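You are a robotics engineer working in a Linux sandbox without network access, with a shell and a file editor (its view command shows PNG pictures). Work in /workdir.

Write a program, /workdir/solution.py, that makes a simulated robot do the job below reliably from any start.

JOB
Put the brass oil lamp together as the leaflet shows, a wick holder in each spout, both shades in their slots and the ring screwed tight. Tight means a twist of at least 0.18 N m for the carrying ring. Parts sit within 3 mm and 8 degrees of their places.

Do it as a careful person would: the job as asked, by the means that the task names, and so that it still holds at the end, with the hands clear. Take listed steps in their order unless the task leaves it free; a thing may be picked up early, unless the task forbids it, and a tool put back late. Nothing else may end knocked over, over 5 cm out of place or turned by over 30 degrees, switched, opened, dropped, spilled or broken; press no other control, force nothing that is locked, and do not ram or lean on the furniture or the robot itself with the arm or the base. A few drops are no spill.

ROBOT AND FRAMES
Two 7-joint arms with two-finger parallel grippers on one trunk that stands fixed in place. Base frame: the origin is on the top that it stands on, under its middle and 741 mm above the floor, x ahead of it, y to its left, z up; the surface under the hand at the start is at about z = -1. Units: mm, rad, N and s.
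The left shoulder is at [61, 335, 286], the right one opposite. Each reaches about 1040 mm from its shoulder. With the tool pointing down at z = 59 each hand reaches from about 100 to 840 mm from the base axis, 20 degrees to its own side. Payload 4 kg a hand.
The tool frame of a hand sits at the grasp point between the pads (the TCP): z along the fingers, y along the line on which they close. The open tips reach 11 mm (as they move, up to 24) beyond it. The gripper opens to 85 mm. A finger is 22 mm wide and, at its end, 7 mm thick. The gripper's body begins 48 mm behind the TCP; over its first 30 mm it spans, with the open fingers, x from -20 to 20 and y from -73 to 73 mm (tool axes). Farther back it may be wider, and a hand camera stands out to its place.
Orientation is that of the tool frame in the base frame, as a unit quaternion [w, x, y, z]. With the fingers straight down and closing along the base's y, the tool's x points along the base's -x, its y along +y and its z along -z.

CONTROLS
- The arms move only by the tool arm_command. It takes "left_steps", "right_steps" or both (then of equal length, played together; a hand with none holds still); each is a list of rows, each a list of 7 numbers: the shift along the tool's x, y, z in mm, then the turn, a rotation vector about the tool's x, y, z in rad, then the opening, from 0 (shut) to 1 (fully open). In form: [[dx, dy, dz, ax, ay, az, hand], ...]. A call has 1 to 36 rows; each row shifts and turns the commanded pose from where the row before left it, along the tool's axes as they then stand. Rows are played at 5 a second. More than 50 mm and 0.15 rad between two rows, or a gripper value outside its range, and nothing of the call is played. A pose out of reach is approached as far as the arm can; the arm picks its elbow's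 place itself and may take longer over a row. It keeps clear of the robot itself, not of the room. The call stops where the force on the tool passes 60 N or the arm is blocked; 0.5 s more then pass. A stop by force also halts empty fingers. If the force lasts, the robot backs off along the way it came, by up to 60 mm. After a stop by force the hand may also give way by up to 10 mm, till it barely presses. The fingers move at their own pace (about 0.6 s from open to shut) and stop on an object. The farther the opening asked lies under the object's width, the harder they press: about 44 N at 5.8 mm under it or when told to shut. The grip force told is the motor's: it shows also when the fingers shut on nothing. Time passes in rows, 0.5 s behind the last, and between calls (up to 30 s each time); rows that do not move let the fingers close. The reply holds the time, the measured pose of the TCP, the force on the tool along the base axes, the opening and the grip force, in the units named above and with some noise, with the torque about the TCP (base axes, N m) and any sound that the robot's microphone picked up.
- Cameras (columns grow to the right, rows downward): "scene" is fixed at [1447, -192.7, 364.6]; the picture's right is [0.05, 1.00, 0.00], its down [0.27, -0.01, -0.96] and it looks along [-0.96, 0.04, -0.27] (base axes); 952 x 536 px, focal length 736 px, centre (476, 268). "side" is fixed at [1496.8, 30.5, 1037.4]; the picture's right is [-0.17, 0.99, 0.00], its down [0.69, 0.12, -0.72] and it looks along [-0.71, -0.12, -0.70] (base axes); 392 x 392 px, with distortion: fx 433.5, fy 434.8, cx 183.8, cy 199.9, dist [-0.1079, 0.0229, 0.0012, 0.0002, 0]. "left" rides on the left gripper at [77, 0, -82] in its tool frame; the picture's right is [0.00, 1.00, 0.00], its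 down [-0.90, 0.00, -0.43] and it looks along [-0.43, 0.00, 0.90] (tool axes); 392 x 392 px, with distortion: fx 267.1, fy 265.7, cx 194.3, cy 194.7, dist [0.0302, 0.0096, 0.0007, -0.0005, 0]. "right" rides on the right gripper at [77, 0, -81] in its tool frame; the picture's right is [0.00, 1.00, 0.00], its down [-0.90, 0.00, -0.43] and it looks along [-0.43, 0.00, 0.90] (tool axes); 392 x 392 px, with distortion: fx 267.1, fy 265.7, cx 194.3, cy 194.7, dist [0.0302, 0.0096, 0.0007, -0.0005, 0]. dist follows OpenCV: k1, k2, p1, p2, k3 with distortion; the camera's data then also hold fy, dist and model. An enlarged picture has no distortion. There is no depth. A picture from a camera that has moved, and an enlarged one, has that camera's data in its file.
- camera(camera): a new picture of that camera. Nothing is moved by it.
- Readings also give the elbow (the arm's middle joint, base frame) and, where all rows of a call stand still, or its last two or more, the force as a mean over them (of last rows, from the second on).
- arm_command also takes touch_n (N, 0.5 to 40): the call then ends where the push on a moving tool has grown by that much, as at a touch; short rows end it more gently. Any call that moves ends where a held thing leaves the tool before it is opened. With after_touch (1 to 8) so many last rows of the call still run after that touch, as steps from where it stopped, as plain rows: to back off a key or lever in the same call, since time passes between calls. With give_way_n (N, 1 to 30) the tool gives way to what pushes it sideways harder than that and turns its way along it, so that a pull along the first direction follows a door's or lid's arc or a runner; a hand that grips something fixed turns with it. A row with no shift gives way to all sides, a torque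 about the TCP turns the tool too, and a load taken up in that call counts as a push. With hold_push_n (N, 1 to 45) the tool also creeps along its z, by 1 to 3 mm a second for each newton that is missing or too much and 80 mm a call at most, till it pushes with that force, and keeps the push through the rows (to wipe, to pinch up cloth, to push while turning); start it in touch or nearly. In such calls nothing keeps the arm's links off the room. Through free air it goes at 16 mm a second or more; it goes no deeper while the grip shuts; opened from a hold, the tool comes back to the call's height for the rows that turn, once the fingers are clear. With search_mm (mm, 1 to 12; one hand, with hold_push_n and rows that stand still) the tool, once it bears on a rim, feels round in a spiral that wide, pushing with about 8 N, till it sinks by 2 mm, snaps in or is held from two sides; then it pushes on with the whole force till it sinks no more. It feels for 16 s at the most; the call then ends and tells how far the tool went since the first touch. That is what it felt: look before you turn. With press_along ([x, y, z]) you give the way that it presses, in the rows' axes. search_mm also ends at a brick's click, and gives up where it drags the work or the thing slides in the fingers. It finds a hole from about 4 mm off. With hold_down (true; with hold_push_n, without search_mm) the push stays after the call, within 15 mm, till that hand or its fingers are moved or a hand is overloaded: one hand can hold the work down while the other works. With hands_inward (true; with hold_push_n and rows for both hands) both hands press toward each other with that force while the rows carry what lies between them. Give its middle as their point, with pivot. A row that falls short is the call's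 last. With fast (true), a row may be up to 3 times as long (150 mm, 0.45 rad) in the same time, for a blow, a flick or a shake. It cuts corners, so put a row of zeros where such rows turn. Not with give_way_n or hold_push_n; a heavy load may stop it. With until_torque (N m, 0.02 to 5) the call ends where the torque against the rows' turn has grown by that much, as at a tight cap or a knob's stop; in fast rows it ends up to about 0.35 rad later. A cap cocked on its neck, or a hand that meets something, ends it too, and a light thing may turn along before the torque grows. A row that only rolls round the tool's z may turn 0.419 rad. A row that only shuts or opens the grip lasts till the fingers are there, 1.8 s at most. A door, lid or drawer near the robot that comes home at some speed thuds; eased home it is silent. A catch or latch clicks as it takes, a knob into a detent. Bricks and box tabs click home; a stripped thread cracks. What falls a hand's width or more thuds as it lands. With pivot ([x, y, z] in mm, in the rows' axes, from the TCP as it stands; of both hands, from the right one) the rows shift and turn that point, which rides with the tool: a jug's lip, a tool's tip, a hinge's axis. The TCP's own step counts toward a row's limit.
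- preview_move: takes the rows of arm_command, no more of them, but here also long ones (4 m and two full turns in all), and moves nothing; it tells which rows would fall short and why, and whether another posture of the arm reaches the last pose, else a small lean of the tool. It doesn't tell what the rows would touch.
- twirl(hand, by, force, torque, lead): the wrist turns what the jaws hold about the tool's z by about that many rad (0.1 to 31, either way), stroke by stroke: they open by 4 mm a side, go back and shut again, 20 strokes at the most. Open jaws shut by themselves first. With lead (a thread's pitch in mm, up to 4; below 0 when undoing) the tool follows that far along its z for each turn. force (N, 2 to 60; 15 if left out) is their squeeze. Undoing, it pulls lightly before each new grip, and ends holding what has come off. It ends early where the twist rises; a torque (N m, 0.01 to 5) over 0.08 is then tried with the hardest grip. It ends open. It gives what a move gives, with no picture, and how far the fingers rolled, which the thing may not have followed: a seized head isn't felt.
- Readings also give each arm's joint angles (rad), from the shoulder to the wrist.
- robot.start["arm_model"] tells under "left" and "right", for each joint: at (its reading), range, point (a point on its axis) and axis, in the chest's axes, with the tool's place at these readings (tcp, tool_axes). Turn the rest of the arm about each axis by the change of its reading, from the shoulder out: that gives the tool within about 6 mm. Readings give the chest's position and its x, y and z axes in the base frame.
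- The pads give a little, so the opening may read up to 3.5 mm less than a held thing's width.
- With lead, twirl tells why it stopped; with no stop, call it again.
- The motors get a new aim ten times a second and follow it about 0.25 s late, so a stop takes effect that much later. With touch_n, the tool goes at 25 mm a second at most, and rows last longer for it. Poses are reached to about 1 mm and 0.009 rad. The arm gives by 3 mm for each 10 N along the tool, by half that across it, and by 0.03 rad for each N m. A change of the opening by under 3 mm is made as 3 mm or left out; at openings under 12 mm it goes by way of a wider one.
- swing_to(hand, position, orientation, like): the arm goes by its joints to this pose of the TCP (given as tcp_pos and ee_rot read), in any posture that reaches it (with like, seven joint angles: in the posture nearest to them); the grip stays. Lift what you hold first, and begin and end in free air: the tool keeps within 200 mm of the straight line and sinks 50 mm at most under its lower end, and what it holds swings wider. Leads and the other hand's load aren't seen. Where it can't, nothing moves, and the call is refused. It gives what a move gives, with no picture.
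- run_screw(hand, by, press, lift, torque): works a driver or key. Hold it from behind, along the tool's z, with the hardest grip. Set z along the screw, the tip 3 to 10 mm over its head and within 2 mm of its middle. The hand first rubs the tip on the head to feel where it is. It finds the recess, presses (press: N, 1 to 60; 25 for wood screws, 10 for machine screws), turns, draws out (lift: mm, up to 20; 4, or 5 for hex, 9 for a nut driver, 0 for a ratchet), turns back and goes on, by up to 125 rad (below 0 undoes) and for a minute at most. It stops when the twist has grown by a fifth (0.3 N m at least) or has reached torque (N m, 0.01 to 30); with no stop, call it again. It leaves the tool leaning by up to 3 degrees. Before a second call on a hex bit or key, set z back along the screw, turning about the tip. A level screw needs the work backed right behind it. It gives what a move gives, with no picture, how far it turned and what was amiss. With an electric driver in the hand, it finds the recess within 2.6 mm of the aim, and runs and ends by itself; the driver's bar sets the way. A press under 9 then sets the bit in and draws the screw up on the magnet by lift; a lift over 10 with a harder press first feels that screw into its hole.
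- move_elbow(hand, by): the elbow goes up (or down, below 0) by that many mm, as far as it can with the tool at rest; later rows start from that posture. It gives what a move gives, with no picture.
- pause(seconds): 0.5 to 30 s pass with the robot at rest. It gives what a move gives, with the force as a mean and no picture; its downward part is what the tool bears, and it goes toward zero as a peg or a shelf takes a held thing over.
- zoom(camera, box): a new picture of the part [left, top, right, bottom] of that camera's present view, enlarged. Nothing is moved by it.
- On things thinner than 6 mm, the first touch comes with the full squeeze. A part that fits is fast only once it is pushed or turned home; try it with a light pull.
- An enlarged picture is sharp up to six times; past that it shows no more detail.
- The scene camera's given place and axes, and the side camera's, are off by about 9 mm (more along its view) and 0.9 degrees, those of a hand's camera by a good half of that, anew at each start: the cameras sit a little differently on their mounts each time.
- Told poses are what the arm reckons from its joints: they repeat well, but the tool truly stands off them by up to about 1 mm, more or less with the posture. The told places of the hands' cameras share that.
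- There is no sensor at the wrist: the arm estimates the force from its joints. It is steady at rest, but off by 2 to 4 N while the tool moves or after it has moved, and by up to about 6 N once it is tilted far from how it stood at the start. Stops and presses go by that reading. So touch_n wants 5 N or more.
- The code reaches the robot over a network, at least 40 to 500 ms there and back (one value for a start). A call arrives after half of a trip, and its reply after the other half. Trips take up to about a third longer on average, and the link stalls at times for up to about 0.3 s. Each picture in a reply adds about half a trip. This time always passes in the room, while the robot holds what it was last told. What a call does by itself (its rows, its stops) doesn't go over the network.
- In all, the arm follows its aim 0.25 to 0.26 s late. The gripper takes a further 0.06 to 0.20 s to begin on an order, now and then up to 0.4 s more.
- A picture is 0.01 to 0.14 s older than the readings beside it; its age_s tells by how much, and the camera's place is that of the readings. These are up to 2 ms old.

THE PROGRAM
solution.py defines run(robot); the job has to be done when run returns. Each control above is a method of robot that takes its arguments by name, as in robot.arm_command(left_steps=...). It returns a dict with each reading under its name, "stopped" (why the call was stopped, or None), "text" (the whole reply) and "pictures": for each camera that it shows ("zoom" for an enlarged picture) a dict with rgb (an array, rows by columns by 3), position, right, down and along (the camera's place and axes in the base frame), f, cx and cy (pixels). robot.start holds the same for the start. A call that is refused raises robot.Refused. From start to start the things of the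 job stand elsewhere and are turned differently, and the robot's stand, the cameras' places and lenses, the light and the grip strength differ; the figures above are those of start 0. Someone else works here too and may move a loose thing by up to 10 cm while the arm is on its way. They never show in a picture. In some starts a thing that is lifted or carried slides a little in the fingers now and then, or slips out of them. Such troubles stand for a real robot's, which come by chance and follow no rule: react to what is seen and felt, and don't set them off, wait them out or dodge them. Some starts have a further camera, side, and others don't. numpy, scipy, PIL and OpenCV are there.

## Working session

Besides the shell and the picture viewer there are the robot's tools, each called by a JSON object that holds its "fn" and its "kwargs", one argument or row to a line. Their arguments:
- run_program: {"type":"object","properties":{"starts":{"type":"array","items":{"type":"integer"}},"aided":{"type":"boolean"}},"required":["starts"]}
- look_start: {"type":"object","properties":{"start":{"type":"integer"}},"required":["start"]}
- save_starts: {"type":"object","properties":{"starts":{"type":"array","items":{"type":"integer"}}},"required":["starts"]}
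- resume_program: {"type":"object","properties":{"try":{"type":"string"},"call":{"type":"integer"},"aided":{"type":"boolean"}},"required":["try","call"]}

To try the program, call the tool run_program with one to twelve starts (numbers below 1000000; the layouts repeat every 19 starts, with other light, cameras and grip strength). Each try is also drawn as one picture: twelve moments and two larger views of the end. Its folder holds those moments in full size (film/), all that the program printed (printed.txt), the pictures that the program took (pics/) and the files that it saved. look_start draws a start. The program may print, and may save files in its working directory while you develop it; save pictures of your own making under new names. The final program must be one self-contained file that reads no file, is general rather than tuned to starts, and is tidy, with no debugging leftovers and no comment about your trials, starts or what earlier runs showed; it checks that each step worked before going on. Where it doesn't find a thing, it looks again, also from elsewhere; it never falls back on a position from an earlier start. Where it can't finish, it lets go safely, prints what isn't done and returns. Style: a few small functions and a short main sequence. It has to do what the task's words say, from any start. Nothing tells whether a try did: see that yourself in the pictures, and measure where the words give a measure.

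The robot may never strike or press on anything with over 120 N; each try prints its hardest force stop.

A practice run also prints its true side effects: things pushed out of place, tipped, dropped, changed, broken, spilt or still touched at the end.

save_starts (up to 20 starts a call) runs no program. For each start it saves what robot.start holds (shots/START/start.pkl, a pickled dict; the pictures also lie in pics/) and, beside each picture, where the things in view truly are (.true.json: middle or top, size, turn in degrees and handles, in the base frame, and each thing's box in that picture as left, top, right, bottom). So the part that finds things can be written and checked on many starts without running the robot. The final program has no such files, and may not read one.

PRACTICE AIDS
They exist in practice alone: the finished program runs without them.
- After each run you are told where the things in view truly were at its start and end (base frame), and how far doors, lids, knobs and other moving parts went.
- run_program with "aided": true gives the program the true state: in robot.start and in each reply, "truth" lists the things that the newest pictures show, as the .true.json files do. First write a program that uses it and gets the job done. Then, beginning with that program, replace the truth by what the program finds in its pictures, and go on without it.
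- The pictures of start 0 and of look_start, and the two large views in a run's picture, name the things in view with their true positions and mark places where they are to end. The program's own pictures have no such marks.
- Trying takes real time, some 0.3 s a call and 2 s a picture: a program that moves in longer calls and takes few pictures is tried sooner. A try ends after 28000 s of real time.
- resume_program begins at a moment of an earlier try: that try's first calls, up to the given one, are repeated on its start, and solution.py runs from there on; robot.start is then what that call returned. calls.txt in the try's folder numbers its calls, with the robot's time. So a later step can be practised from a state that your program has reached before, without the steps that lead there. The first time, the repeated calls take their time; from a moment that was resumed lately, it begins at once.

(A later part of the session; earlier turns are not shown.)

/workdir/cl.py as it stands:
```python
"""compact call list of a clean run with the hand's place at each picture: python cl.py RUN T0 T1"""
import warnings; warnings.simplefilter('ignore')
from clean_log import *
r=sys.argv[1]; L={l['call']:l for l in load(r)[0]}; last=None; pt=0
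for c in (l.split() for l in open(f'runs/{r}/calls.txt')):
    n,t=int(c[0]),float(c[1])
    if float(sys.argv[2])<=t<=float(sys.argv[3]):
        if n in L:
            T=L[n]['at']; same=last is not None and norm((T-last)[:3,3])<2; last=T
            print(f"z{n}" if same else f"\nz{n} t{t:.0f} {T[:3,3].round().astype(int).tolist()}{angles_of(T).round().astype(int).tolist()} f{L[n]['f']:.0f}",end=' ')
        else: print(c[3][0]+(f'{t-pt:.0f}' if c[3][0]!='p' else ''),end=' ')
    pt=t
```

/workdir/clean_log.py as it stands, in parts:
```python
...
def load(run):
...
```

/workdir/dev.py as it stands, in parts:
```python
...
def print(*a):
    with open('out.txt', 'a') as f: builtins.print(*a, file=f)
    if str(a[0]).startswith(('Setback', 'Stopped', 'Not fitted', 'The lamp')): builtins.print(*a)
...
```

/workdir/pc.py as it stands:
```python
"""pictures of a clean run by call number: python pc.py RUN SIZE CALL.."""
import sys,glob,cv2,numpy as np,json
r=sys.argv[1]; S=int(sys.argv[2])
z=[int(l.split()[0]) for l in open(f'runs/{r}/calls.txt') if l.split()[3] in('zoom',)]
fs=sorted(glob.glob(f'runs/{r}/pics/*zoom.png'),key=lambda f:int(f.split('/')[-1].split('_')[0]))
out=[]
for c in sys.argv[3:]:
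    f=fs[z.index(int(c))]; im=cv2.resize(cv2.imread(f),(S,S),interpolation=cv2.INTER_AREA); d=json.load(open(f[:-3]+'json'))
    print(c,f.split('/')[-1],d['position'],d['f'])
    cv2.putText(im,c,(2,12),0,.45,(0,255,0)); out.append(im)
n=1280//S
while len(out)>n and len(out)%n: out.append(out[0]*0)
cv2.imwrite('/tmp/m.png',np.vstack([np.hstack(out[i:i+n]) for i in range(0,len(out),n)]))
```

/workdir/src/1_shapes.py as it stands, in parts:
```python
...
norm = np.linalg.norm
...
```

```bash
cd /workdir && python - <<'EOF'
import pickle,numpy as np
for s in (93,84,87):
    L=pickle.load(open(f'runs/042_start{s}/log.pkl','rb')); last={}; print('start',s)
    for i,e in enumerate(L[:160]):
        for t in e['truth'] or []:
            n=t['name']
            if n in('wick holder','lamp shade','shade arm'): continue
            c=np.array(t.get('centre',[0,0,0]),float)
            if n in last and np.linalg.norm(c-last[n][1])>3: print('  ',n,'moved',round(np.linalg.norm(c-last[n][1])),'between pics',last[n][0],i)
            last[n]=(i,c)
EOF
grep -n -A14 "INJECT -45" runs/042_start87/out.txt | cut -c1-150 | head -12
```

```text
start 93
   lamp foot moved 48 between pics 94 95
   wick board moved 5 between pics 89 95
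start 84
   lamp foot moved 83 between pics 41 42
   oil font moved 21 between pics 147 148
start 87
   oil font moved 173 between pics 123 124
   oil lamp leaflet moved 12 between pics 123 124
   vase turning moved 109 between pics 138 139
111:   INJECT -45 0
112-#231 t267.8 set_opening l [ 670.7 -126.7   16.4] [-41.04 -24.63 179.72] w 29.2 F [0.1, 1.7, 0.6] Mz -0.08 q [ 0.5  1.1 -0.4  1.1  0.5  0.6 -0.2]
113-#232 t268.8 stay l [ 670.8 -126.6   16.6] [-40.93 -24.75 179.74] w 15.9 F [-0.8, 2.1, 0.6] Mz -0.1 q [ 0.5  1.1 -0.4  1.1  0.5  0.6 -0.2]
114-#233 t270.5 take l [ 679.9 -133.9   63. ] [-40.99 -24.98 179.84] w 0.0 F [-1.5, 0.8, 0.0] Mz 0.06 q [ 0.5  1.1 -0.4  1.   0.5  0.7 -0.2] stopped i
115-   !! take the shade arm is not in the hand
116-   !! advance the shade arm is not in the hand
117-Setback: the shade arm is not in the hand.
118-#234 t272.2 stay l [ 680.3 -132.6   62.8] [-41.   -25.09 179.88] w 28.9 F [-1.8, 0.9, -0.7] Mz 0.03 q [ 0.5  1.1 -0.4  1.   0.5  0.7 -0.2]
119-#237 t274.4 follow l [652.6 -70.5 261.1] [-41.   -25.09 179.88] w 28.9 F [-1.4, 0.2, -0.4] Mz 0.01 q [ 0.3  0.8 -0.5  1.   0.4  1.  -0.1]
120-#239 t276.1 follow l [635.2 -28.9 360.9] [-41.   -25.09 179.88] w 28.9 F [-1.7, 0.3, 0.0] Mz 0.03 q [ 0.3  0.6 -0.6  0.9  0.3  1.2 -0. ]
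121-#240 t277.4 stay l [635.2 -29.1 360.6] [-41.   -25.09 179.88] w 85.1 F [-1.7, 0.2, -0.4] Mz 0.04 q [ 0.3  0.7 -0.6  0.9  0.3  1.2 -0. ]
122-== shade arm [ 710.93 -159.09  -10.5 ] [131.53   0.     0.  ] cpu 67 call 242
```

```bash
cd /workdir && cat src/*.py > versions/v26.py && cp versions/v26.py solution.py && python -c "import solution" && (python -m pyflakes solution.py 2>/dev/null; awk 'length>120' solution.py | wc -l; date)
```

```text
0
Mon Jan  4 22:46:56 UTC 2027
```

{"fn": "run_program", "kwargs": {
  "starts": [102,103,104,106,107,109,110,111,112,113,115,116]
}}

```text
start 102: the program ran to its end; ended at 1133 s after 799 calls; force stops 0; side effects: none; picture: runs/043_start102/film.png
truly, at the start (base frame, mm): lamp foot middle [535.0, -120.0, 98.0], turned -65.0 degrees; vase turning middle [361.0, -16.0, 14.0], turned -75.0 degrees; ball turning middle [394.0, 64.0, 3.0], turned 101.0 degrees; oil font middle [666.0, -237.0, 11.0], turned -150.0 degrees; wick holder middle [66.0, 40.0, 12.0], turned 30.0 degrees; wick holder middle [222.0, 67.0, 12.0], turned 63.0 degrees; wick holder middle [319.0, 74.0, 12.0], turned 77.0 degrees; wick holder middle [213.0, -52.0, 12.0], turned -129.0 degrees; font cover middle [467.0, 149.0, 0.0], turned 89.0 degrees; shade arm middle [578.0, -363.0, -1.0], turned -62.0 degrees; lamp shade middle [253.0, 142.0, 33.0], turned 138.0 degrees; lamp shade middle [199.0, 190.0, 33.0], turned 138.0 degrees; spool turning middle [405.0, -71.0, 13.0], turned 25.0 degrees; wooden collar middle [88.0, 242.0, -1.0], turned -8.0 degrees; carrying ring middle [364.0, 166.0, 1.0], turned -29.0 degrees; oil lamp leaflet middle [415.0, -500.0, 126.0], turned 141.0 degrees
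truly, at the end (base frame, mm): lamp foot middle [535.0, -120.0, 98.0], turned -66.0 degrees; vase turning middle [535.0, -120.0, 36.0], turned -89.0 degrees; ball turning middle [535.0, -120.0, 67.0], turned 33.0 degrees; oil font middle [534.0, -120.0, 95.0], turned -67.0 degrees; wick holder middle [558.0, -62.0, 113.0], turned 52.0 degrees; wick holder middle [592.0, -143.0, 113.0], turned 87.0 degrees; wick holder middle [512.0, -178.0, 113.0], turned -163.0 degrees; font cover middle [535.0, -120.0, 120.0], turned 38.0 degrees; shade arm middle [535.0, -120.0, 133.0], turned -66.0 degrees; lamp shade middle [507.0, -54.0, 162.0], turned 114.0 degrees; lamp shade middle [564.0, -186.0, 162.0], turned 114.0 degrees; spool turning middle [535.0, -120.0, 159.0], turned 18.0 degrees; wooden collar middle [535.0, -120.0, 185.0], turned -30.0 degrees; carrying ring middle [535.0, -120.0, 218.0], turned -127.0 degrees; oil lamp leaflet middle [415.0, -500.0, 126.0], turned 141.0 degrees
Setback: the left hand did not get through.
The lamp is put together.

start 103: the program ran to its end; ended at 1151 s after 849 calls; force stops 0; side effects: none; picture: runs/043_start103/film.png
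truly, at the start (base frame, mm): lamp foot middle [402.0, -162.0, 96.0], turned 32.0 degrees; vase turning middle [278.0, -62.0, 12.0], turned -128.0 degrees; ball turning middle [236.0, 174.0, 1.0], turned 150.0 degrees; oil font middle [548.0, -296.0, 9.0], turned 167.0 degrees; wick holder middle [448.0, 46.0, 9.0], turned -101.0 degrees; wick holder middle [73.0, -4.0, 9.0], turned -162.0 degrees; wick holder middle [415.0, 104.0, 9.0], turned -1.0 degrees; wick holder middle [293.0, -251.0, 9.0], turned 12.0 degrees; font cover middle [533.0, -58.0, -2.0], turned -14.0 degrees; shade arm middle [682.0, -465.0, -3.0], turned -29.0 degrees; lamp shade middle [230.0, 23.0, 30.0], turned 116.0 degrees; lamp shade middle [198.0, 88.0, 30.0], turned 116.0 degrees; spool turning middle [420.0, -3.0, 11.0], turned -171.0 degrees; wooden collar middle [371.0, 80.0, -3.0], turned -60.0 degrees; carrying ring middle [295.0, 123.0, -1.0], turned -29.0 degrees; oil lamp leaflet middle [349.0, -548.0, 124.0], turned 142.0 degrees
truly, at the end (base frame, mm): lamp foot middle [402.0, -162.0, 96.0], turned 32.0 degrees; vase turning middle [401.0, -161.0, 34.0], turned -118.0 degrees; ball turning middle [401.0, -162.0, 65.0], turned -178.0 degrees; oil font middle [401.0, -161.0, 93.0], turned -149.0 degrees; wick holder middle [417.0, -101.0, 111.0], turned -97.0 degrees; wick holder middle [386.0, -222.0, 111.0], turned 107.0 degrees; wick holder middle [461.0, -177.0, 111.0], turned -17.0 degrees; wick holder middle [341.0, -146.0, 111.0], turned -5.0 degrees; font cover middle [402.0, -162.0, 118.0], turned -13.0 degrees; shade arm middle [402.0, -162.0, 131.0], turned 32.0 degrees; lamp shade middle [340.0, -199.0, 160.0], turned 32.0 degrees; lamp shade middle [463.0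, -124.0, 160.0], turned 31.0 degrees; spool turning middle [401.0, -161.0, 157.0], turned 175.0 degrees; wooden collar middle [402.0, -162.0, 183.0], turned -74.0 degrees; carrying ring middle [402.0, -162.0, 216.0], turned -13.0 degrees; oil lamp leaflet middle [349.0, -548.0, 124.0], turned 142.0 degrees
Setback: the wick holder is not as it was.
The lamp is put together.

start 104: the program ran to its end; ended at 1568 s after 1177 calls; force stops 0; side effects: none; picture: runs/043_start104/film.png
truly, at the start (base frame, mm): lamp foot middle [239.0, -187.0, 102.0], turned 139.0 degrees; vase turning middle [445.0, -166.0, 18.0], turned -39.0 degrees; ball turning middle [516.0, -239.0, 7.0], turned 24.0 degrees; oil font middle [578.0, -393.0, 15.0], turned 73.0 degrees; wick holder middle [356.0, 83.0, 15.0], turned 107.0 degrees; wick holder middle [273.0, -32.0, 15.0], turned -74.0 degrees; wick holder middle [257.0, 129.0, 15.0], turned 9.0 degrees; wick holder middle [319.0, 57.0, 15.0], turned -72.0 degrees; font cover middle [592.0, -220.0, 4.0], turned 82.0 degrees; shade arm middle [706.0, -316.0, 3.0], turned 155.0 degrees; lamp shade middle [238.0, 39.0, 36.0], turned 132.0 degrees; lamp shade middle [190.0, 92.0, 36.0], turned 132.0 degrees; spool turning middle [378.0, 46.0, 17.0], turned -148.0 degrees; wooden collar middle [470.0, -72.0, 3.0], turned -27.0 degrees; carrying ring middle [181.0, 213.0, 5.0], turned -146.0 degrees; shade block middle [214.0, 65.0, 5.0], turned 132.0 degrees
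truly, at the end (base frame, mm): lamp foot middle [166.0, -213.0, 102.0], turned 108.0 degrees; vase turning middle [165.0, -213.0, 40.0], turned -130.0 degrees; ball turning middle [166.0, -214.0, 71.0], turned -62.0 degrees; oil font middle [166.0, -213.0, 99.0], turned -72.0 degrees; wick holder middle [111.0, -186.0, 117.0], turned 71.0 degrees; wick holder middle [221.0, -241.0, 117.0], turned -134.0 degrees; wick holder middle [138.0, -269.0, 117.0], turned -22.0 degrees; wick holder middle [194.0, -158.0, 117.0], turned -112.0 degrees; font cover middle [166.0, -213.0, 124.0], turned 26.0 degrees; shade arm middle [166.0, -213.0, 137.0], turned 107.0 degrees; lamp shade middle [145.0, -143.0, 166.0], turned 108.0 degrees; lamp shade middle [187.0, -282.0, 166.0], turned 108.0 degrees; spool turning middle [166.0, -212.0, 163.0], turned -175.0 degrees; wooden collar middle [166.0, -213.0, 189.0], turned -54.0 degrees; carrying ring middle [166.0, -213.0, 222.0], turned 32.0 degrees; oil lamp leaflet middle [418.0, -603.0, 130.0], turned 131.0 degrees
Setback: the lamp is not where it was.
Setback: the left hand did not get through.
Setback: the lamp is not where it was.
Setback: the shade is no longer there.
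Setback: the shade is not in the hand.
The lamp is put together.

start 106: the program ran to its end; ended at 1156 s after 802 calls; force stops 0; side effects: none; picture: runs/043_start106/film.png
truly, at the start (base frame, mm): lamp foot middle [360.0, -185.0, 104.0], turned -44.0 degrees; vase turning middle [521.0, -54.0, 20.0], turned -6.0 degrees; ball turning middle [307.0, 127.0, 9.0], turned -48.0 degrees; oil font middle [568.0, -262.0, 17.0], turned 118.0 degrees; wick holder middle [152.0, 226.0, 17.0], turned 129.0 degrees; wick holder middle [409.0, -41.0, 17.0], turned 172.0 degrees; wick holder middle [232.0, 194.0, 17.0], turned 138.0 degrees; wick holder middle [365.0, 164.0, 17.0], turned 34.0 degrees; font cover middle [622.0, -156.0, 6.0], turned -131.0 degrees; shade arm middle [745.0, -184.0, 5.0], turned 139.0 degrees; lamp shade middle [229.0, 90.0, 38.0], turned 151.0 degrees; lamp shade middle [166.0, 125.0, 38.0], turned 151.0 degrees; spool turning middle [301.0, -39.0, 19.0], turned -33.0 degrees; wooden collar middle [172.0, -174.0, 5.0], turned 138.0 degrees; carrying ring middle [388.0, 97.0, 7.0], turned 2.0 degrees; shade block middle [198.0, 107.0, 7.0], turned 151.0 degrees
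truly, at the end (base frame, mm): lamp foot middle [430.0, -171.0, 104.0], turned -44.0 degrees; vase turning middle [431.0, -171.0, 42.0], turned -21.0 degrees; ball turning middle [431.0, -171.0, 73.0], turned -44.0 degrees; oil font middle [430.0, -171.0, 101.0], turned 136.0 degrees; wick holder middle [492.0, -170.0, 119.0], turned 101.0 degrees; wick holder middle [368.0, -173.0, 119.0], turned 157.0 degrees; wick holder middle [432.0, -233.0, 119.0], turned 152.0 degrees; wick holder middle [429.0, -109.0, 119.0], turned 36.0 degrees; font cover middle [431.0, -172.0, 126.0], turned -144.0 degrees; shade arm middle [430.0, -172.0, 139.0], turned 136.0 degrees; lamp shade middle [378.0, -122.0, 168.0], turned 137.0 degrees; lamp shade middle [482.0, -222.0, 168.0], turned 136.0 degrees; spool turning middle [431.0, -171.0, 165.0], turned -47.0 degrees; wooden collar middle [431.0, -171.0, 191.0], turned 124.0 degrees; carrying ring middle [430.0, -171.0, 224.0], turned -84.0 degrees; oil lamp leaflet middle [523.0, -511.0, 131.0], turned 140.0 degrees
Setback: the lamp is not where it was.
The lamp is put together.

start 107: the program ran to its end; ended at 1056 s after 831 calls; force stops 0; side effects: none; picture: runs/043_start107/film.png
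truly, at the start (base frame, mm): lamp foot middle [429.0, -133.0, 96.0], turned 129.0 degrees; vase turning middle [593.0, -163.0, 12.0], turned -92.0 degrees; ball turning middle [341.0, -39.0, 1.0], turned -130.0 degrees; oil font middle [514.0, -301.0, 9.0], turned 73.0 degrees; wick holder middle [247.0, 158.0, 10.0], turned 153.0 degrees; wick holder middle [262.0, 235.0, 10.0], turned 163.0 degrees; wick holder middle [245.0, -45.0, 10.0], turned -132.0 degrees; wick holder middle [322.0, -101.0, 10.0], turned -42.0 degrees; font cover middle [706.0, -280.0, -2.0], turned 47.0 degrees; shade arm middle [565.0, -411.0, -3.0], turned 43.0 degrees; lamp shade middle [389.0, 80.0, 31.0], turned 131.0 degrees; lamp shade middle [342.0, 134.0, 31.0], turned 131.0 degrees; spool turning middle [345.0, -288.0, 11.0], turned -173.0 degrees; wooden collar middle [124.0, 255.0, -3.0], turned 79.0 degrees; carrying ring middle [177.0, 126.0, -1.0], turned 62.0 degrees; oil lamp leaflet middle [299.0, -520.0, 124.0], turned 133.0 degrees
truly, at the end (base frame, mm): lamp foot middle [430.0, -134.0, 96.0], turned 130.0 degrees; vase turning middle [430.0, -134.0, 34.0], turned -112.0 degrees; ball turning middle [430.0, -133.0, 65.0], turned -134.0 degrees; oil font middle [431.0, -134.0, 93.0], turned 129.0 degrees; wick holder middle [368.0, -128.0, 111.0], turned 160.0 degrees; wick holder middle [436.0, -72.0, 111.0], turned 177.0 degrees; wick holder middle [424.0, -195.0, 111.0], turned -136.0 degrees; wick holder middle [493.0, -139.0, 111.0], turned -92.0 degrees; font cover middle [430.0, -134.0, 118.0], turned 58.0 degrees; shade arm middle [430.0, -134.0, 131.0], turned 130.0 degrees; lamp shade middle [476.0, -188.0, 160.0], turned 130.0 degrees; lamp shade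 middle [384.0, -79.0, 160.0], turned 130.0 degrees; spool turning middle [430.0, -134.0, 157.0], turned -177.0 degrees; wooden collar middle [430.0, -134.0, 183.0], turned 74.0 degrees; carrying ring middle [430.0, -134.0, 216.0], turned 81.0 degrees; oil lamp leaflet middle [299.0, -520.0, 124.0], turned 133.0 degrees
Setback: the vase is not in the hand.
Setback: the right hand finds no way.
The lamp is put together.

start 109: the program ran to its end; ended at 980 s after 770 calls; force stops 0; side effects: none; picture: runs/043_start109/film.png
truly, at the start (base frame, mm): lamp foot middle [326.0, -198.0, 97.0], turned 120.0 degrees; vase turning middle [366.0, -368.0, 13.0], turned 66.0 degrees; ball turning middle [344.0, -58.0, 2.0], turned -69.0 degrees; oil font middle [460.0, -525.0, 10.0], turned 62.0 degrees; wick holder middle [253.0, -6.0, 10.0], turned -124.0 degrees; wick holder middle [115.0, 227.0, 10.0], turned 77.0 degrees; wick holder middle [272.0, -91.0, 10.0], turned 5.0 degrees; wick holder middle [189.0, -179.0, 10.0], turned -88.0 degrees; font cover middle [445.0, -345.0, -1.0], turned -176.0 degrees; shade arm middle [562.0, -266.0, -2.0], turned 121.0 degrees; lamp shade middle [223.0, 65.0, 31.0], turned 128.0 degrees; lamp shade middle [179.0, 122.0, 31.0], turned 128.0 degrees; spool turning middle [221.0, -246.0, 12.0], turned 24.0 degrees; wooden collar middle [268.0, 106.0, -2.0], turned 23.0 degrees; carrying ring middle [342.0, 27.0, 0.0], turned 9.0 degrees; oil lamp leaflet middle [229.0, -583.0, 124.0], turned 129.0 degrees
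truly, at the end (base frame, mm): lamp foot middle [327.0, -198.0, 97.0], turned 119.0 degrees; vase turning middle [327.0, -197.0, 35.0], turned 91.0 degrees; ball turning middle [326.0, -198.0, 66.0], turned -54.0 degrees; oil font middle [327.0, -198.0, 94.0], turned 121.0 degrees; wick holder middle [267.0, -183.0, 112.0], turned -123.0 degrees; wick holder middle [342.0, -138.0, 112.0], turned 79.0 degrees; wick holder middle [387.0, -212.0, 112.0], turned 19.0 degrees; wick holder middle [312.0, -258.0, 112.0], turned -107.0 degrees; font cover middle [327.0, -198.0, 119.0], turned -176.0 degrees; shade arm middle [327.0, -198.0, 132.0], turned 120.0 degrees; lamp shade middle [291.0, -136.0, 161.0], turned 120.0 degrees; lamp shade middle [363.0, -261.0, 161.0], turned 120.0 degrees; spool turning middle [327.0, -198.0, 158.0], turned 23.0 degrees; wooden collar middle [327.0, -198.0, 183.0], turned 52.0 degrees; carrying ring middle [327.0, -198.0, 217.0], turned 64.0 degrees; oil lamp leaflet middle [229.0, -583.0, 124.0], turned 129.0 degrees
The lamp is put together.

start 110: the program ran to its end; ended at 2623 s after 2427 calls; force stops 0; side effects: lamp knop on the floor; picture: runs/043_start110/film.png
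truly, at the start (base frame, mm): lamp foot middle [426.0, -154.0, 101.0], turned 142.0 degrees; vase turning middle [840.0, -209.0, 17.0], turned 154.0 degrees; ball turning middle [374.0, -27.0, 6.0], turned 29.0 degrees; oil font middle [601.0, -230.0, 14.0], turned 146.0 degrees; wick holder middle [277.0, -200.0, 15.0], turned 74.0 degrees; wick holder middle [49.0, 197.0, 15.0], turned 160.0 degrees; wick holder middle [161.0, -169.0, 15.0], turned 130.0 degrees; wick holder middle [125.0, -58.0, 15.0], turned -22.0 degrees; font cover middle [635.0, -68.0, 3.0], turned -37.0 degrees; shade arm middle [768.0, -319.0, 2.0], turned -42.0 degrees; lamp shade middle [289.0, 5.0, 36.0], turned 143.0 degrees; lamp shade middle [232.0, 48.0, 36.0], turned 143.0 degrees; spool turning middle [201.0, 166.0, 16.0], turned -18.0 degrees; wooden collar middle [511.0, 59.0, 2.0], turned 104.0 degrees; carrying ring middle [334.0, 114.0, 4.0], turned -133.0 degrees; oil lamp leaflet middle [405.0, -464.0, 129.0], turned 153.0 degrees
truly, at the end (base frame, mm): lamp foot middle [427.0, -156.0, 101.0], turned 141.0 degrees; vase turning middle [426.0, -156.0, 39.0], turned 126.0 degrees; ball turning middle [6383.0, 541.0, -728.0], turned 45.0 degrees; oil font middle [426.0, -156.0, 78.0], turned 142.0 degrees; wick holder middle [516.0, -145.0, 4.0], turned 85.0 degrees; wick holder middle [503.0, 40.0, 4.0], turned 81.0 degrees; wick holder middle [168.0, -192.0, 4.0], turned -54.0 degrees; wick holder middle [558.0, -404.0, 4.0], turned 82.0 degrees; font cover middle [635.0, -68.0, 3.0], turned -37.0 degrees; shade arm middle [768.0, -319.0, 2.0], turned -42.0 degrees; lamp shade middle [289.0, 5.0, 36.0], turned 143.0 degrees; lamp shade middle [232.0, 48.0, 36.0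], turned 143.0 degrees; spool turning middle [201.0, 166.0, 16.0], turned -18.0 degrees; wooden collar middle [507.0, 63.0, 2.0], turned 106.0 degrees; carrying ring middle [334.0, 114.0, 4.0], turned -133.0 degrees; oil lamp leaflet middle [405.0, -464.0, 129.0], turned 153.0 degrees
Setback: the left hand did not get through.
Setback: the font is not as it was.
Setback: the font does not sit in its place.
Setback: the wick holder does not sit in its place.
Setback: the wick holder does not sit in its place.
Setback: the left hand did not get through.
Setback: the lamp is not where it was.
Setback: the lamp is not where it was.
Setback: the lamp is not where it was.
Setback: the lamp is not where it was.
Setback: the wick holder does not sit in its place.
Setback: the wick holder does not sit in its place.
Setback: the wick holder does not sit in its place.
Setback: the lamp is not where it was.
Setback: the lamp is not where it was.
Setback: the wick holder does not sit in its place.
Setback: the lamp is not where it was.
Setback: the wick holder does not sit in its place.
Not fitted: wick holder, wick holder, wick holder, wick holder, font cover, shade arm, spool, collar, carrying ring, shade, shade.

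start 111: the program ran to its end; ended at 1078 s after 848 calls; force stops 0; side effects: none; picture: runs/043_start111/film.png
truly, at the start (base frame, mm): lamp foot middle [440.0, -117.0, 98.0], turned 19.0 degrees; vase turning middle [494.0, -341.0, 14.0], turned -72.0 degrees; ball turning middle [259.0, -60.0, 3.0], turned -157.0 degrees; oil font middle [537.0, -509.0, 11.0], turned 69.0 degrees; wick holder middle [302.0, 191.0, 11.0], turned 155.0 degrees; wick holder middle [517.0, -12.0, 11.0], turned -37.0 degrees; wick holder middle [291.0, -177.0, 11.0], turned 51.0 degrees; wick holder middle [354.0, 88.0, 11.0], turned -7.0 degrees; font cover middle [520.0, -231.0, 0.0], turned 64.0 degrees; shade arm middle [665.0, -277.0, -1.0], turned -34.0 degrees; lamp shade middle [272.0, 82.0, 32.0], turned 146.0 degrees; lamp shade middle [212.0, 122.0, 32.0], turned 146.0 degrees; spool turning middle [215.0, -230.0, 13.0], turned 56.0 degrees; wooden collar middle [429.0, 72.0, -1.0], turned -123.0 degrees; carrying ring middle [222.0, 298.0, 1.0], turned -81.0 degrees; oil lamp leaflet middle [295.0, -572.0, 125.0], turned 139.0 degrees
truly, at the end (base frame, mm): lamp foot middle [440.0, -117.0, 98.0], turned 19.0 degrees; vase turning middle [441.0, -118.0, 36.0], turned -54.0 degrees; ball turning middle [440.0, -119.0, 67.0], turned -122.0 degrees; oil font middle [440.0, -117.0, 95.0], turned -161.0 degrees; wick holder middle [467.0, -61.0, 113.0], turned 179.0 degrees; wick holder middle [413.0, -173.0, 113.0], turned -31.0 degrees; wick holder middle [495.0, -144.0, 113.0], turned 45.0 degrees; wick holder middle [384.0, -90.0, 113.0], turned -7.0 degrees; font cover middle [440.0, -117.0, 120.0], turned 83.0 degrees; shade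 arm middle [440.0, -117.0, 133.0], turned 19.0 degrees; lamp shade middle [507.0, -94.0, 162.0], turned 20.0 degrees; lamp shade middle [372.0, -141.0, 162.0], turned -161.0 degrees; spool turning middle [440.0, -118.0, 159.0], turned 43.0 degrees; wooden collar middle [440.0, -118.0, 184.0], turned -119.0 degrees; carrying ring middle [440.0, -117.0, 218.0], turned 156.0 degrees; oil lamp leaflet middle [295.0, -572.0, 125.0], turned 139.0 degrees
Setback: the shade is not in the hand.
The lamp is put together.

start 112: the program ran to its end; ended at 1763 s after 1072 calls; force stops 0; side effects: none; picture: runs/043_start112/film.png
truly, at the start (base frame, mm): lamp foot middle [270.0, -77.0, 96.0], turned 159.0 degrees; vase turning middle [361.0, -193.0, 12.0], turned -48.0 degrees; ball turning middle [423.0, -156.0, 1.0], turned 62.0 degrees; oil font middle [643.0, -335.0, 9.0], turned 124.0 degrees; wick holder middle [39.0, 229.0, 9.0], turned 168.0 degrees; wick holder middle [413.0, -51.0, 9.0], turned -90.0 degrees; wick holder middle [153.0, 221.0, 9.0], turned 96.0 degrees; wick holder middle [336.0, 182.0, 9.0], turned 4.0 degrees; font cover middle [491.0, -242.0, -2.0], turned 45.0 degrees; shade arm middle [642.0, -120.0, -3.0], turned -6.0 degrees; lamp shade middle [191.0, 111.0, 30.0], turned 136.0 degrees; lamp shade middle [139.0, 161.0, 30.0], turned 136.0 degrees; spool turning middle [485.0, -37.0, 11.0], turned -138.0 degrees; wooden collar middle [152.0, 318.0, -3.0], turned -70.0 degrees; carrying ring middle [291.0, 213.0, -1.0], turned 146.0 degrees; oil lamp leaflet middle [424.0, -469.0, 123.0], turned 146.0 degrees
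truly, at the end (base frame, mm): lamp foot middle [270.0, -78.0, 96.0], turned 159.0 degrees; vase turning middle [270.0, -79.0, 33.0], turned -43.0 degrees; ball turning middle [269.0, -79.0, 64.0], turned 65.0 degrees; oil font middle [270.0, -78.0, 92.0], turned 157.0 degrees; wick holder middle [328.0, -55.0, 111.0], turned 161.0 degrees; wick holder middle [248.0, -20.0, 111.0], turned -94.0 degrees; wick holder middle [294.0, -136.0, 111.0], turned 117.0 degrees; wick holder middle [213.0, -101.0, 111.0], turned -22.0 degrees; font cover middle [270.0, -78.0, 117.0], turned 53.0 degrees; shade arm middle [270.0, -79.0, 130.0], turned -22.0 degrees; lamp shade middle [203.0, -52.0, 160.0], turned 158.0 degrees; lamp shade middle [337.0, -105.0, 160.0], turned 159.0 degrees; spool turning middle [270.0, -79.0, 156.0], turned -156.0 degrees; wooden collar middle [270.0, -79.0, 182.0], turned -177.0 degrees; carrying ring middle [270.0, -78.0, 216.0], turned -94.0 degrees; oil lamp leaflet middle [424.0, -469.0, 123.0], turned 146.0 degrees
Setback: the collar does not go home.
Setback: the collar does not go home.
Setback: the collar does not go home.
The lamp is put together.

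start 113: the program ran to its end; ended at 996 s after 727 calls; force stops 0; side effects: none; picture: runs/043_start113/film.png
truly, at the start (base frame, mm): lamp foot middle [378.0, -207.0, 103.0], turned 107.0 degrees; vase turning middle [496.0, -354.0, 19.0], turned 163.0 degrees; ball turning middle [302.0, 9.0, 8.0], turned -153.0 degrees; oil font middle [549.0, -494.0, 16.0], turned 81.0 degrees; wick holder middle [304.0, 116.0, 16.0], turned -46.0 degrees; wick holder middle [328.0, -57.0, 16.0], turned -111.0 degrees; wick holder middle [236.0, -223.0, 16.0], turned -74.0 degrees; wick holder middle [281.0, -77.0, 16.0], turned -113.0 degrees; font cover middle [583.0, -201.0, 5.0], turned -90.0 degrees; shade arm middle [727.0, -432.0, 4.0], turned 167.0 degrees; lamp shade middle [221.0, 67.0, 37.0], turned 158.0 degrees; lamp shade middle [155.0, 95.0, 37.0], turned 158.0 degrees; spool turning middle [249.0, 159.0, 18.0], turned 7.0 degrees; wooden collar middle [473.0, -86.0, 4.0], turned -144.0 degrees; carrying ring middle [390.0, 14.0, 6.0], turned 30.0 degrees; oil lamp leaflet middle [331.0, -597.0, 130.0], turned 139.0 degrees
truly, at the end (base frame, mm): lamp foot middle [378.0, -207.0, 103.0], turned 107.0 degrees; vase turning middle [378.0, -206.0, 40.0], turned 155.0 degrees; ball turning middle [377.0, -207.0, 71.0], turned -122.0 degrees; oil font middle [378.0, -207.0, 99.0], turned 107.0 degrees; wick holder middle [407.0, -152.0, 118.0], turned -92.0 degrees; wick holder middle [323.0, -178.0, 118.0], turned -122.0 degrees; wick holder middle [349.0, -262.0, 118.0], turned -70.0 degrees; wick holder middle [434.0, -236.0, 118.0], turned -137.0 degrees; font cover middle [378.0, -207.0, 124.0], turned -88.0 degrees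; shade arm middle [378.0, -207.0, 137.0], turned 107.0 degrees; lamp shade middle [358.0, -138.0, 167.0], turned 106.0 degrees; lamp shade middle [398.0, -275.0, 167.0], turned 107.0 degrees; spool turning middle [378.0, -207.0, 163.0], turned 24.0 degrees; wooden collar middle [377.0, -207.0, 189.0], turned -142.0 degrees; carrying ring middle [378.0, -207.0, 223.0], turned 61.0 degrees; oil lamp leaflet middle [331.0, -597.0, 130.0], turned 139.0 degrees
The lamp is put together.

start 115: the program ran to its end; ended at 1523 s after 956 calls; force stops 0; side effects: none; picture: runs/043_start115/film.png
truly, at the start (base frame, mm): lamp foot middle [171.0, -132.0, 104.0], turned 90.0 degrees; vase turning middle [-2.0, -217.0, 20.0], turned -51.0 degrees; ball turning middle [198.0, 316.0, 9.0], turned 62.0 degrees; oil font middle [177.0, -419.0, 17.0], turned -84.0 degrees; wick holder middle [78.0, -53.0, 18.0], turned -162.0 degrees; wick holder middle [191.0, 261.0, 18.0], turned -110.0 degrees; wick holder middle [165.0, -2.0, 18.0], turned -158.0 degrees; wick holder middle [7.0, -88.0, 18.0], turned -37.0 degrees; font cover middle [286.0, -476.0, 6.0], turned 133.0 degrees; shade arm middle [315.0, -223.0, 5.0], turned -93.0 degrees; lamp shade middle [172.0, 85.0, 39.0], turned 107.0 degrees; lamp shade middle [152.0, 154.0, 39.0], turned 107.0 degrees; spool turning middle [244.0, 238.0, 19.0], turned 154.0 degrees; wooden collar middle [279.0, -53.0, 5.0], turned 21.0 degrees; carrying ring middle [305.0, 317.0, 7.0], turned -137.0 degrees; shade block middle [162.0, 119.0, 7.0], turned 107.0 degrees
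truly, at the end (base frame, mm): lamp foot middle [171.0, -132.0, 104.0], turned 90.0 degrees; vase turning middle [171.0, -133.0, 42.0], turned -53.0 degrees; ball turning middle [171.0, -132.0, 73.0], turned 41.0 degrees; oil font middle [170.0, -132.0, 101.0], turned -90.0 degrees; wick holder middle [214.0, -88.0, 119.0], turned -165.0 degrees; wick holder middle [126.0, -175.0, 119.0], turned -39.0 degrees; wick holder middle [214.0, -176.0, 120.0], turned 175.0 degrees; wick holder middle [126.0, -87.0, 119.0], turned 11.0 degrees; font cover middle [171.0, -132.0, 126.0], turned 134.0 degrees; shade arm middle [170.0, -132.0, 139.0], turned -89.0 degrees; lamp shade middle [169.0, -61.0, 168.0], turned 91.0 degrees; lamp shade middle [172.0, -205.0, 168.0], turned 91.0 degrees; spool turning middle [171.0, -131.0, 165.0], turned -175.0 degrees; wooden collar middle [170.0, -131.0, 191.0], turned -1.0 degrees; carrying ring middle [171.0, -132.0, 224.0], turned -152.0 degrees
The lamp is put together.

start 116: the program ran to its end; ended at 1120 s after 780 calls; force stops 0; side effects: none; picture: runs/043_start116/film.png
truly, at the start (base frame, mm): lamp foot middle [434.0, -124.0, 98.0], turned -150.0 degrees; vase turning middle [804.0, -241.0, 14.0], turned -95.0 degrees; ball turning middle [282.0, 196.0, 3.0], turned 18.0 degrees; oil font middle [637.0, -129.0, 11.0], turned -38.0 degrees; wick holder middle [557.0, 26.0, 12.0], turned 52.0 degrees; wick holder middle [271.0, 269.0, 12.0], turned 36.0 degrees; wick holder middle [352.0, 4.0, 12.0], turned -91.0 degrees; wick holder middle [259.0, -124.0, 12.0], turned -14.0 degrees; font cover middle [410.0, 120.0, 0.0], turned 151.0 degrees; shade arm middle [706.0, -35.0, -1.0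], turned 158.0 degrees; lamp shade middle [301.0, 89.0, 33.0], turned 147.0 degrees; lamp shade middle [241.0, 129.0, 33.0], turned 147.0 degrees; spool turning middle [253.0, -186.0, 13.0], turned 145.0 degrees; wooden collar middle [184.0, 299.0, -1.0], turned 160.0 degrees; carrying ring middle [498.0, 82.0, 1.0], turned 176.0 degrees; oil lamp leaflet middle [644.0, -453.0, 126.0], turned 141.0 degrees
truly, at the end (base frame, mm): lamp foot middle [432.0, -127.0, 98.0], turned -152.0 degrees; vase turning middle [433.0, -127.0, 36.0], turned -103.0 degrees; ball turning middle [433.0, -127.0, 67.0], turned 46.0 degrees; oil font middle [432.0, -127.0, 95.0], turned 29.0 degrees; wick holder middle [373.0, -110.0, 114.0], turned 49.0 degrees; wick holder middle [450.0, -68.0, 114.0], turned 33.0 degrees; wick holder middle [415.0, -186.0, 114.0], turned -78.0 degrees; wick holder middle [492.0, -144.0, 114.0], turned 0.0 degrees; font cover middle [432.0, -126.0, 120.0], turned 165.0 degrees; shade arm middle [432.0, -126.0, 133.0], turned -152.0 degrees; lamp shade middle [494.0, -92.0, 163.0], turned -152.0 degrees; lamp shade middle [368.0, -161.0, 163.0], turned -152.0 degrees; spool turning middle [432.0, -126.0, 159.0], turned 144.0 degrees; wooden collar middle [432.0, -127.0, 185.0], turned 144.0 degrees; carrying ring middle [432.0, -127.0, 218.0], turned -30.0 degrees; oil lamp leaflet middle [644.0, -453.0, 126.0], turned 141.0 degrees
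The lamp is put together.
```

```bash
cd /workdir && python cl.py 043_start110 130 400 | cut -c1-140
```

```text
a3 a7 a2 a1 p a2 
z96 t143 [384, -119, 94][-42, 54] f748 p p a2 p a1 s10 p p p a3 p a2 p a2 p a2 p a1 
z115 t169 [390, 30, 68][-105, 55] f625 p a1 p a3 a2 a3 p p a4 a1 p p a3 a1 
z130 t188 [448, -96, 361][-99, 55] f271 z131 z132 z133 z134 z135 z136 z137 z138 z139 z140 z141 z142 p p a2 p a2 p a1 a1 
z151 t204 [577, -97, 360][-40, 15] f271 z152 p p a3 p a1 a1 
z159 t210 [420, 31, 360][-40, 15] f271 p p a3 p a1 a1 
z166 t215 [330, -152, 360][-61, 15] f271 z167 s6 p p a3 p a2 a1 
z175 t228 [610, -415, 361][-9, 15] f1492 p p a3 p a1 a1 
z182 t233 [452, -290, 360][6, 15] f1405 p p a2 p a1 a1 
z189 t238 [364, -471, 361][-25, 15] f1377 p p a3 p a1 a1 
z196 t250 [604, -447, 361][-12, 15] f1492 p p a3 p a1 a1 
z203 t255 [446, -322, 361][2, 15] f1402 p p a2 p a1 a1 
z210 t260 [357, -504, 361][-30, 15] f1377 p p a3 p a1 a1 
z217 t273 [451, -366, 361][-5, 15] f1492 p p a2 p a1 a1 
z224 t278 [294, -240, 362][22, 15] f1430 p p a2 p a1 a1 
z231 t283 [205, -420, 361][-31, 15] f1382 s10 p a4 
z235 t297 [361, 51, 381][-13, 24] f271 p a3 
z238 t300 [170, 206, 381][28, -6] f271 z239 z240 z241 z242 s4 p a2 
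z246 t309 [283, -459, 382][-25, 15] f271 z247 p a4 
z250 t314 [697, -331, 382][10, 24] f271 z251 z252 z253 p a3 
z256 t319 [431, -148, 378][10, 30] f271 z257 p a2 
z260 t322 [171, -218, 382][2, -4] f271 z261 z262 z263 p p a2 p a2 a1 
z270 t329 [556, -158, 361][19, 15] f1603 p p a3 p a1 a1 
z277 t335 [398, -31, 361][42, 15] f1599 p p a3 p a1 a1 
z284 t340 [310, -214, 362][25, 15] f1609 p p p a2 p a2 p a1 
z293 t348 [577, -215, 92][-34, 25] f303 p p a3 p a1 a1 
z300 t354 [577, -216, 360][-34, 25] f271 z301 z302 z303 p p p a3 p a2 p a2 
z312 t365 [586, -256, 92][57, 25] f303 p a1 p a3 a2 a2 p p a3 p a2 
z324 t379 [414, -198, 258][52, 25] f338 z325 p a2 a4 a5 a2 a1 p a2 
z334 t397 [409, -181, 175][52, 25] f391 p p 
```

```bash
cd /workdir && python pc.py 043_start110 320 115 130 151 159 270 277 284 334
```

```text
115 138_zoom.png [396.6, 50.6, 179.0] 625.0
130 155_zoom.png [451.9, -74.9, 471.2] 270.6
151 177_zoom.png [620.0, -129.9, 458.6] 270.6
159 186_zoom.png [462.5, -2.5, 458.6] 270.6
270 304_zoom.png [606.7, -138.4, 459.9] 1602.7
277 312_zoom.png [438.3, 5.3, 459.6] 1598.8
284 319_zoom.png [358.2, -188.3, 460.1] 1608.6
334 372_zoom.png [430.0, -151.8, 281.5] 391.0
```

View /tmp/m.png

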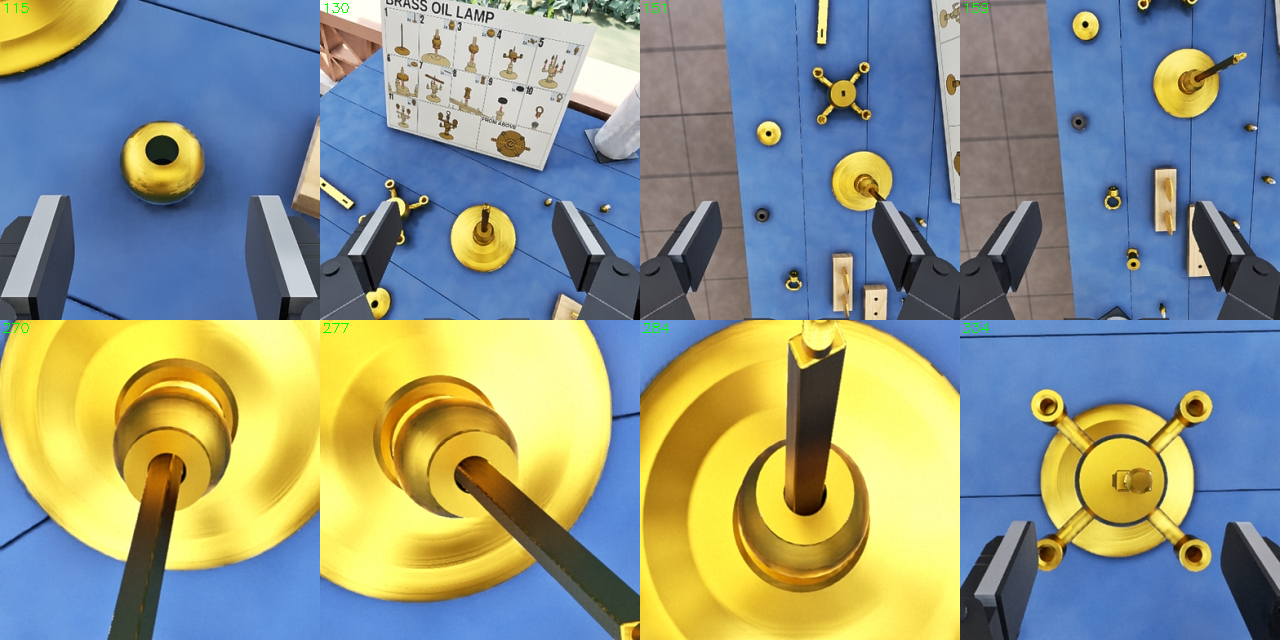

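```bash
cd /workdir && python cl.py 043_start112 620 1000 | cut -c1-140
```

```text
p a3 a2 a2 
z390 t627 [610, -117, 85][-6, 25] f271 p p a4 p a3 p a1 
z398 t638 [264, -44, 252][-22, 25] f271 z399 z400 p a2 a4 a3 a2 a1 p a2 
z409 t658 [241, -68, 222][-20, 25] f411 p p p a3 p a2 
z416 t668 [466, -26, 106][-30, 20] f514 p a2 p a3 a1 a3 p p a4 p a2 
z428 t686 [246, -64, 270][-35, 20] f640 z429 p a2 a4 a2 a2 a2 p a2 
z438 t704 [253, -65, 253][-36, 18] f791 p p a3 s4 p p p a3 p a2 p a2 p a2 p a2 p a1 
z457 t730 [174, 285, 83][120, 30] f654 p a2 p a3 a2 a2 p p a3 p a3 p a2 
z471 t750 [297, -98, 251][114, 30] f1016 z472 p a2 a1 a3 a2 a18 p a2 p p a3 z484 z485 p a2 a3 a2 a6 p a2 p p a3 z496 z497 p a2 a3 a2 a7 p a2
z510 t835 [383, 84, 33][105, 30] f990 p a1 a2 a1 p a2 p p a3 p a2 a2 
z523 t851 [392, 55, 360][105, 30] f271 p p p a3 p a1 
z530 t860 [387, 72, 89][104, 15] f648 p a2 p a3 a2 a2 p p a3 p a2 
z542 t876 [282, -101, 251][115, 15] f1009 z543 p a2 a1 a3 a2 a18 p a2 p p a3 
z555 t912 [282, -102, 249][115, 15] f984 z556 p a2 a3 a1 a2 a6 p a2 p p a3 z568 z569 p a2 a1 a3 a2 a8 p a2 p p a3 p a2 
z583 t963 [479, -16, 33][60, 15] f981 p a1 a2 a1 p a2 p p a2 p a2 a2 
z596 t979 [473, -25, 361][60, 12] f271 z597 z598 s5 p p p a3 p a2 p a2 p a2 
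```

```bash
cd /workdir && python cl.py 043_start112 1000 1330 | cut -c1-140; echo; python pc.py 043_start112 320 438 457 471 472 484 485 542 543 > /dev/null
```

```text
a2 
z610 t1000 [462, -10, 88][0, 15] f588 p a2 p a3 a2 a2 p p a3 p a2 
z622 t1017 [244, -75, 252][-5, 14] f870 z623 p a2 a1 a3 a2 a18 p a2 p p a3 
z635 t1053 [242, -76, 247][-5, 15] f843 z636 p a2 a1 a3 a1 a2 a10 p a2 p p a3 z649 z650 p a2 a3 a2 a18 p a2 p p a2 p a2 p a1 
z665 t1119 [499, -47, 33][-60, 16] f838 p a1 a2 a1 p a2 p p a2 p a2 a2 
z678 t1135 [490, -32, 359][-60, 17] f271 z679 s5 p a4 
z683 t1145 [388, 151, 380][15, 22] f271 z684 p a3 
z687 t1150 [209, 124, 380][63, -3] f271 z688 z689 z690 z691 s7 p a2 
z695 t1165 [287, -491, 381][-56, 14] f271 z696 z697 z698 z699 p a4 
z702 t1175 [682, -410, 381][26, 23] f271 z703 z704 z705 z706 p a3 
z709 t1182 [488, -191, 379][13, 27] f271 z710 z711 p a2 
z714 t1187 [254, -137, 383][-25, -6] f271 z715 z716 z717 z718 s8 p p p a3 p a3 p a2 p a2 
z730 t1210 [483, -45, 89][-15, 15] f591 p a2 p a3 a2 a3 p p a3 p a2 
z742 t1228 [244, -75, 251][-7, 15] f869 z743 p a2 a1 a3 a2 a2 p a2 
z752 t1244 [252, -77, 272][-7, 15] f984 p p p a2 p a2 p a2 p a2 p a2 m2 p a1 
z768 t1265 [328, 268, 59][-123, 55] f473 p a1 p a3 a1 a2 p p a2 p a2 p a3 p a2 p a2 m2 p a1 m1 
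z790 t1294 [318, 93, 50][15, -45] f573 p a1 a2 a1 p a2 m2 p p p p p a3 p a2 s10 p p p a3 p a2 p 
```

View /tmp/m.png

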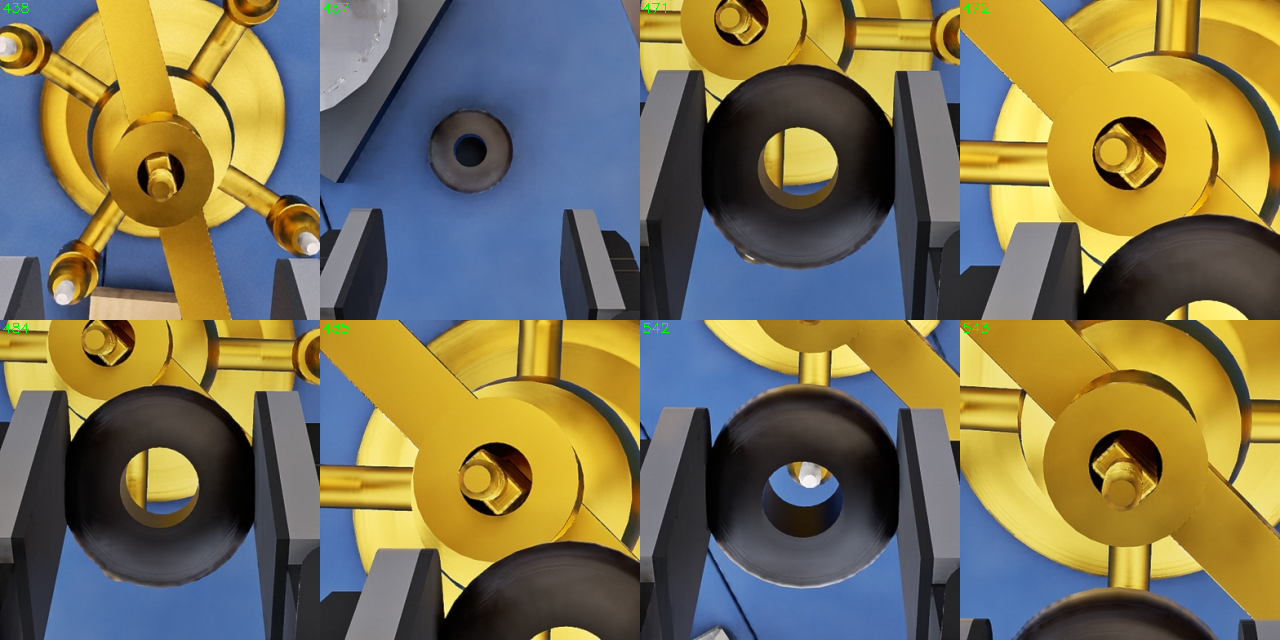

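```bash
cd /workdir && python ih.py '0[23]*' | tail -10; echo; grep -h -A60 "^== collar" runs/0[23]*/out.txt | awk '/^== /{k=$2} k=="collar" && /   home/{print $NF}' | tr -d ']' | tr '\n' ' '; echo; for k in vase ball spool "shade arm" "font cover" carrying; do echo -n "$k: "; cat runs/0[23]*/out.txt | python -c "
import sys,re,numpy as np
k=None;v=[]
for l in sys.stdin:
    if l.startswith('== '): k=l[3:]
    if l.startswith('   home True') and k.startswith('$k'): v.append(float(re.findall(r'[-\d.]+',l)[-1]))
print(len(v),np.percentile(v,[0,10,50,90,100]).round(1))"; done
```

```text
020_start8 shade true drop 5.5 fit up -0.4 fw 2.2 errz 4.9 errfw 3.6 tilt 0 rot [ 0.5 -0.9 -0.2] pic 257 q 0.81
021_start0 font true drop 3.4 fit up -2.3 fw -0.8 errz 0.7 errfw -0.5 tilt 0 rot [-0.1 -0.8 -0. ] pic 45 q 0.97
021_start10 spool true drop 3.2 fit up -1.0 fw 0.3 errz 1.3 errfw 0.7 tilt 0 rot [ 0.1 -0.4  0.1] pic 78 q 0.89
021_start12 ball true drop 3.0 fit up -0.9 fw -2.8 errz 1.1 errfw -0.1 tilt 1 rot [-0.1 -0.  -0.1] pic 61 q 0.98
021_start13 shade true drop 4.8 fit up -2.0 fw -1.2 errz 0.4 errfw 1.5 tilt 3 rot [ 0.1 -0.1  0.4] pic 113 q 0.67
021_start16 collar true drop -0.2 fit up 1.8 fw -0.3 errz 1.0 errfw 0.8 tilt 3 rot [-0.1 -0.  -0. ] pic 97 q 0.77
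021_start17 spool true drop 4.1 fit up -2.8 fw -1.9 errz 1.1 errfw 0.7 tilt 0 rot [ 0.3 -0.4  0.1] pic 106 q 0.8
021_start17 shade true drop 4.2 fit up -0.8 fw 1.6 errz 4.0 errfw 2.8 tilt 0 rot [-0.8 -0.5 -0.2] pic 172 q 0.9
021_start5 spool true drop 6.6 fit up -4.8 fw 0.4 errz 1.1 errfw 0.4 tilt 1 rot [0.2 0.9 0.1] pic 111 q 0.84
021_start5 shade true drop 3.3 fit up -1.1 fw 1.5 errz 2.7 errfw 2.5 tilt 0 rot [-0.1  0.1  0.3] pic 135 q 0.93

2.92 0.32 2.02 1.62 1.79 2.36 0.78 1.72 -1.18 2.14 0.85 2.47 -2.95 2.18 1.35 1.77 1.86 0.23 1.97 1.54 1.76 1.11  0.62 1.97 -0.28 0.82 0.52  0.81 
vase: 44 [-1.8 -0.1  0.5  1.2  1.8]
ball: 43 [-2.1  0.2  0.6  1.4  4. ]
spool: 30 [-0.6 -0.3  0.1  1.1  2. ]
shade arm: 30 [-1.4 -0.7 -0.2  0.7  8.5]
font cover: 32 [-0.   0.1  0.3  0.9  1.1]
carrying: 30 [3.5 3.9 4.8 5.1 5.4]Traceback (most recent call last):
  File "/workdir/ih.py", line 15, in <module>
    if abs(slip)>2.5 or 2<tilt<80 or abs(ef)>2.2: print(f[5:-8],k,'true drop %.1f fit up %.1f fw %.1f errz %.1f errfw %.1f'%(slip,up,fw,e[2],ef),'tilt',tilt,'rot',rot,re.search(r'pic \d+',l)[0],'q',V(m[3]).max())
                                                                                                                                                                                                      ~~~~~~~~~~~^^
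    return umr_maximum(a, axis, None, out, keepdims, initial, where)
ValueError: zero-size array to reduction operation maximum which has no identity
```

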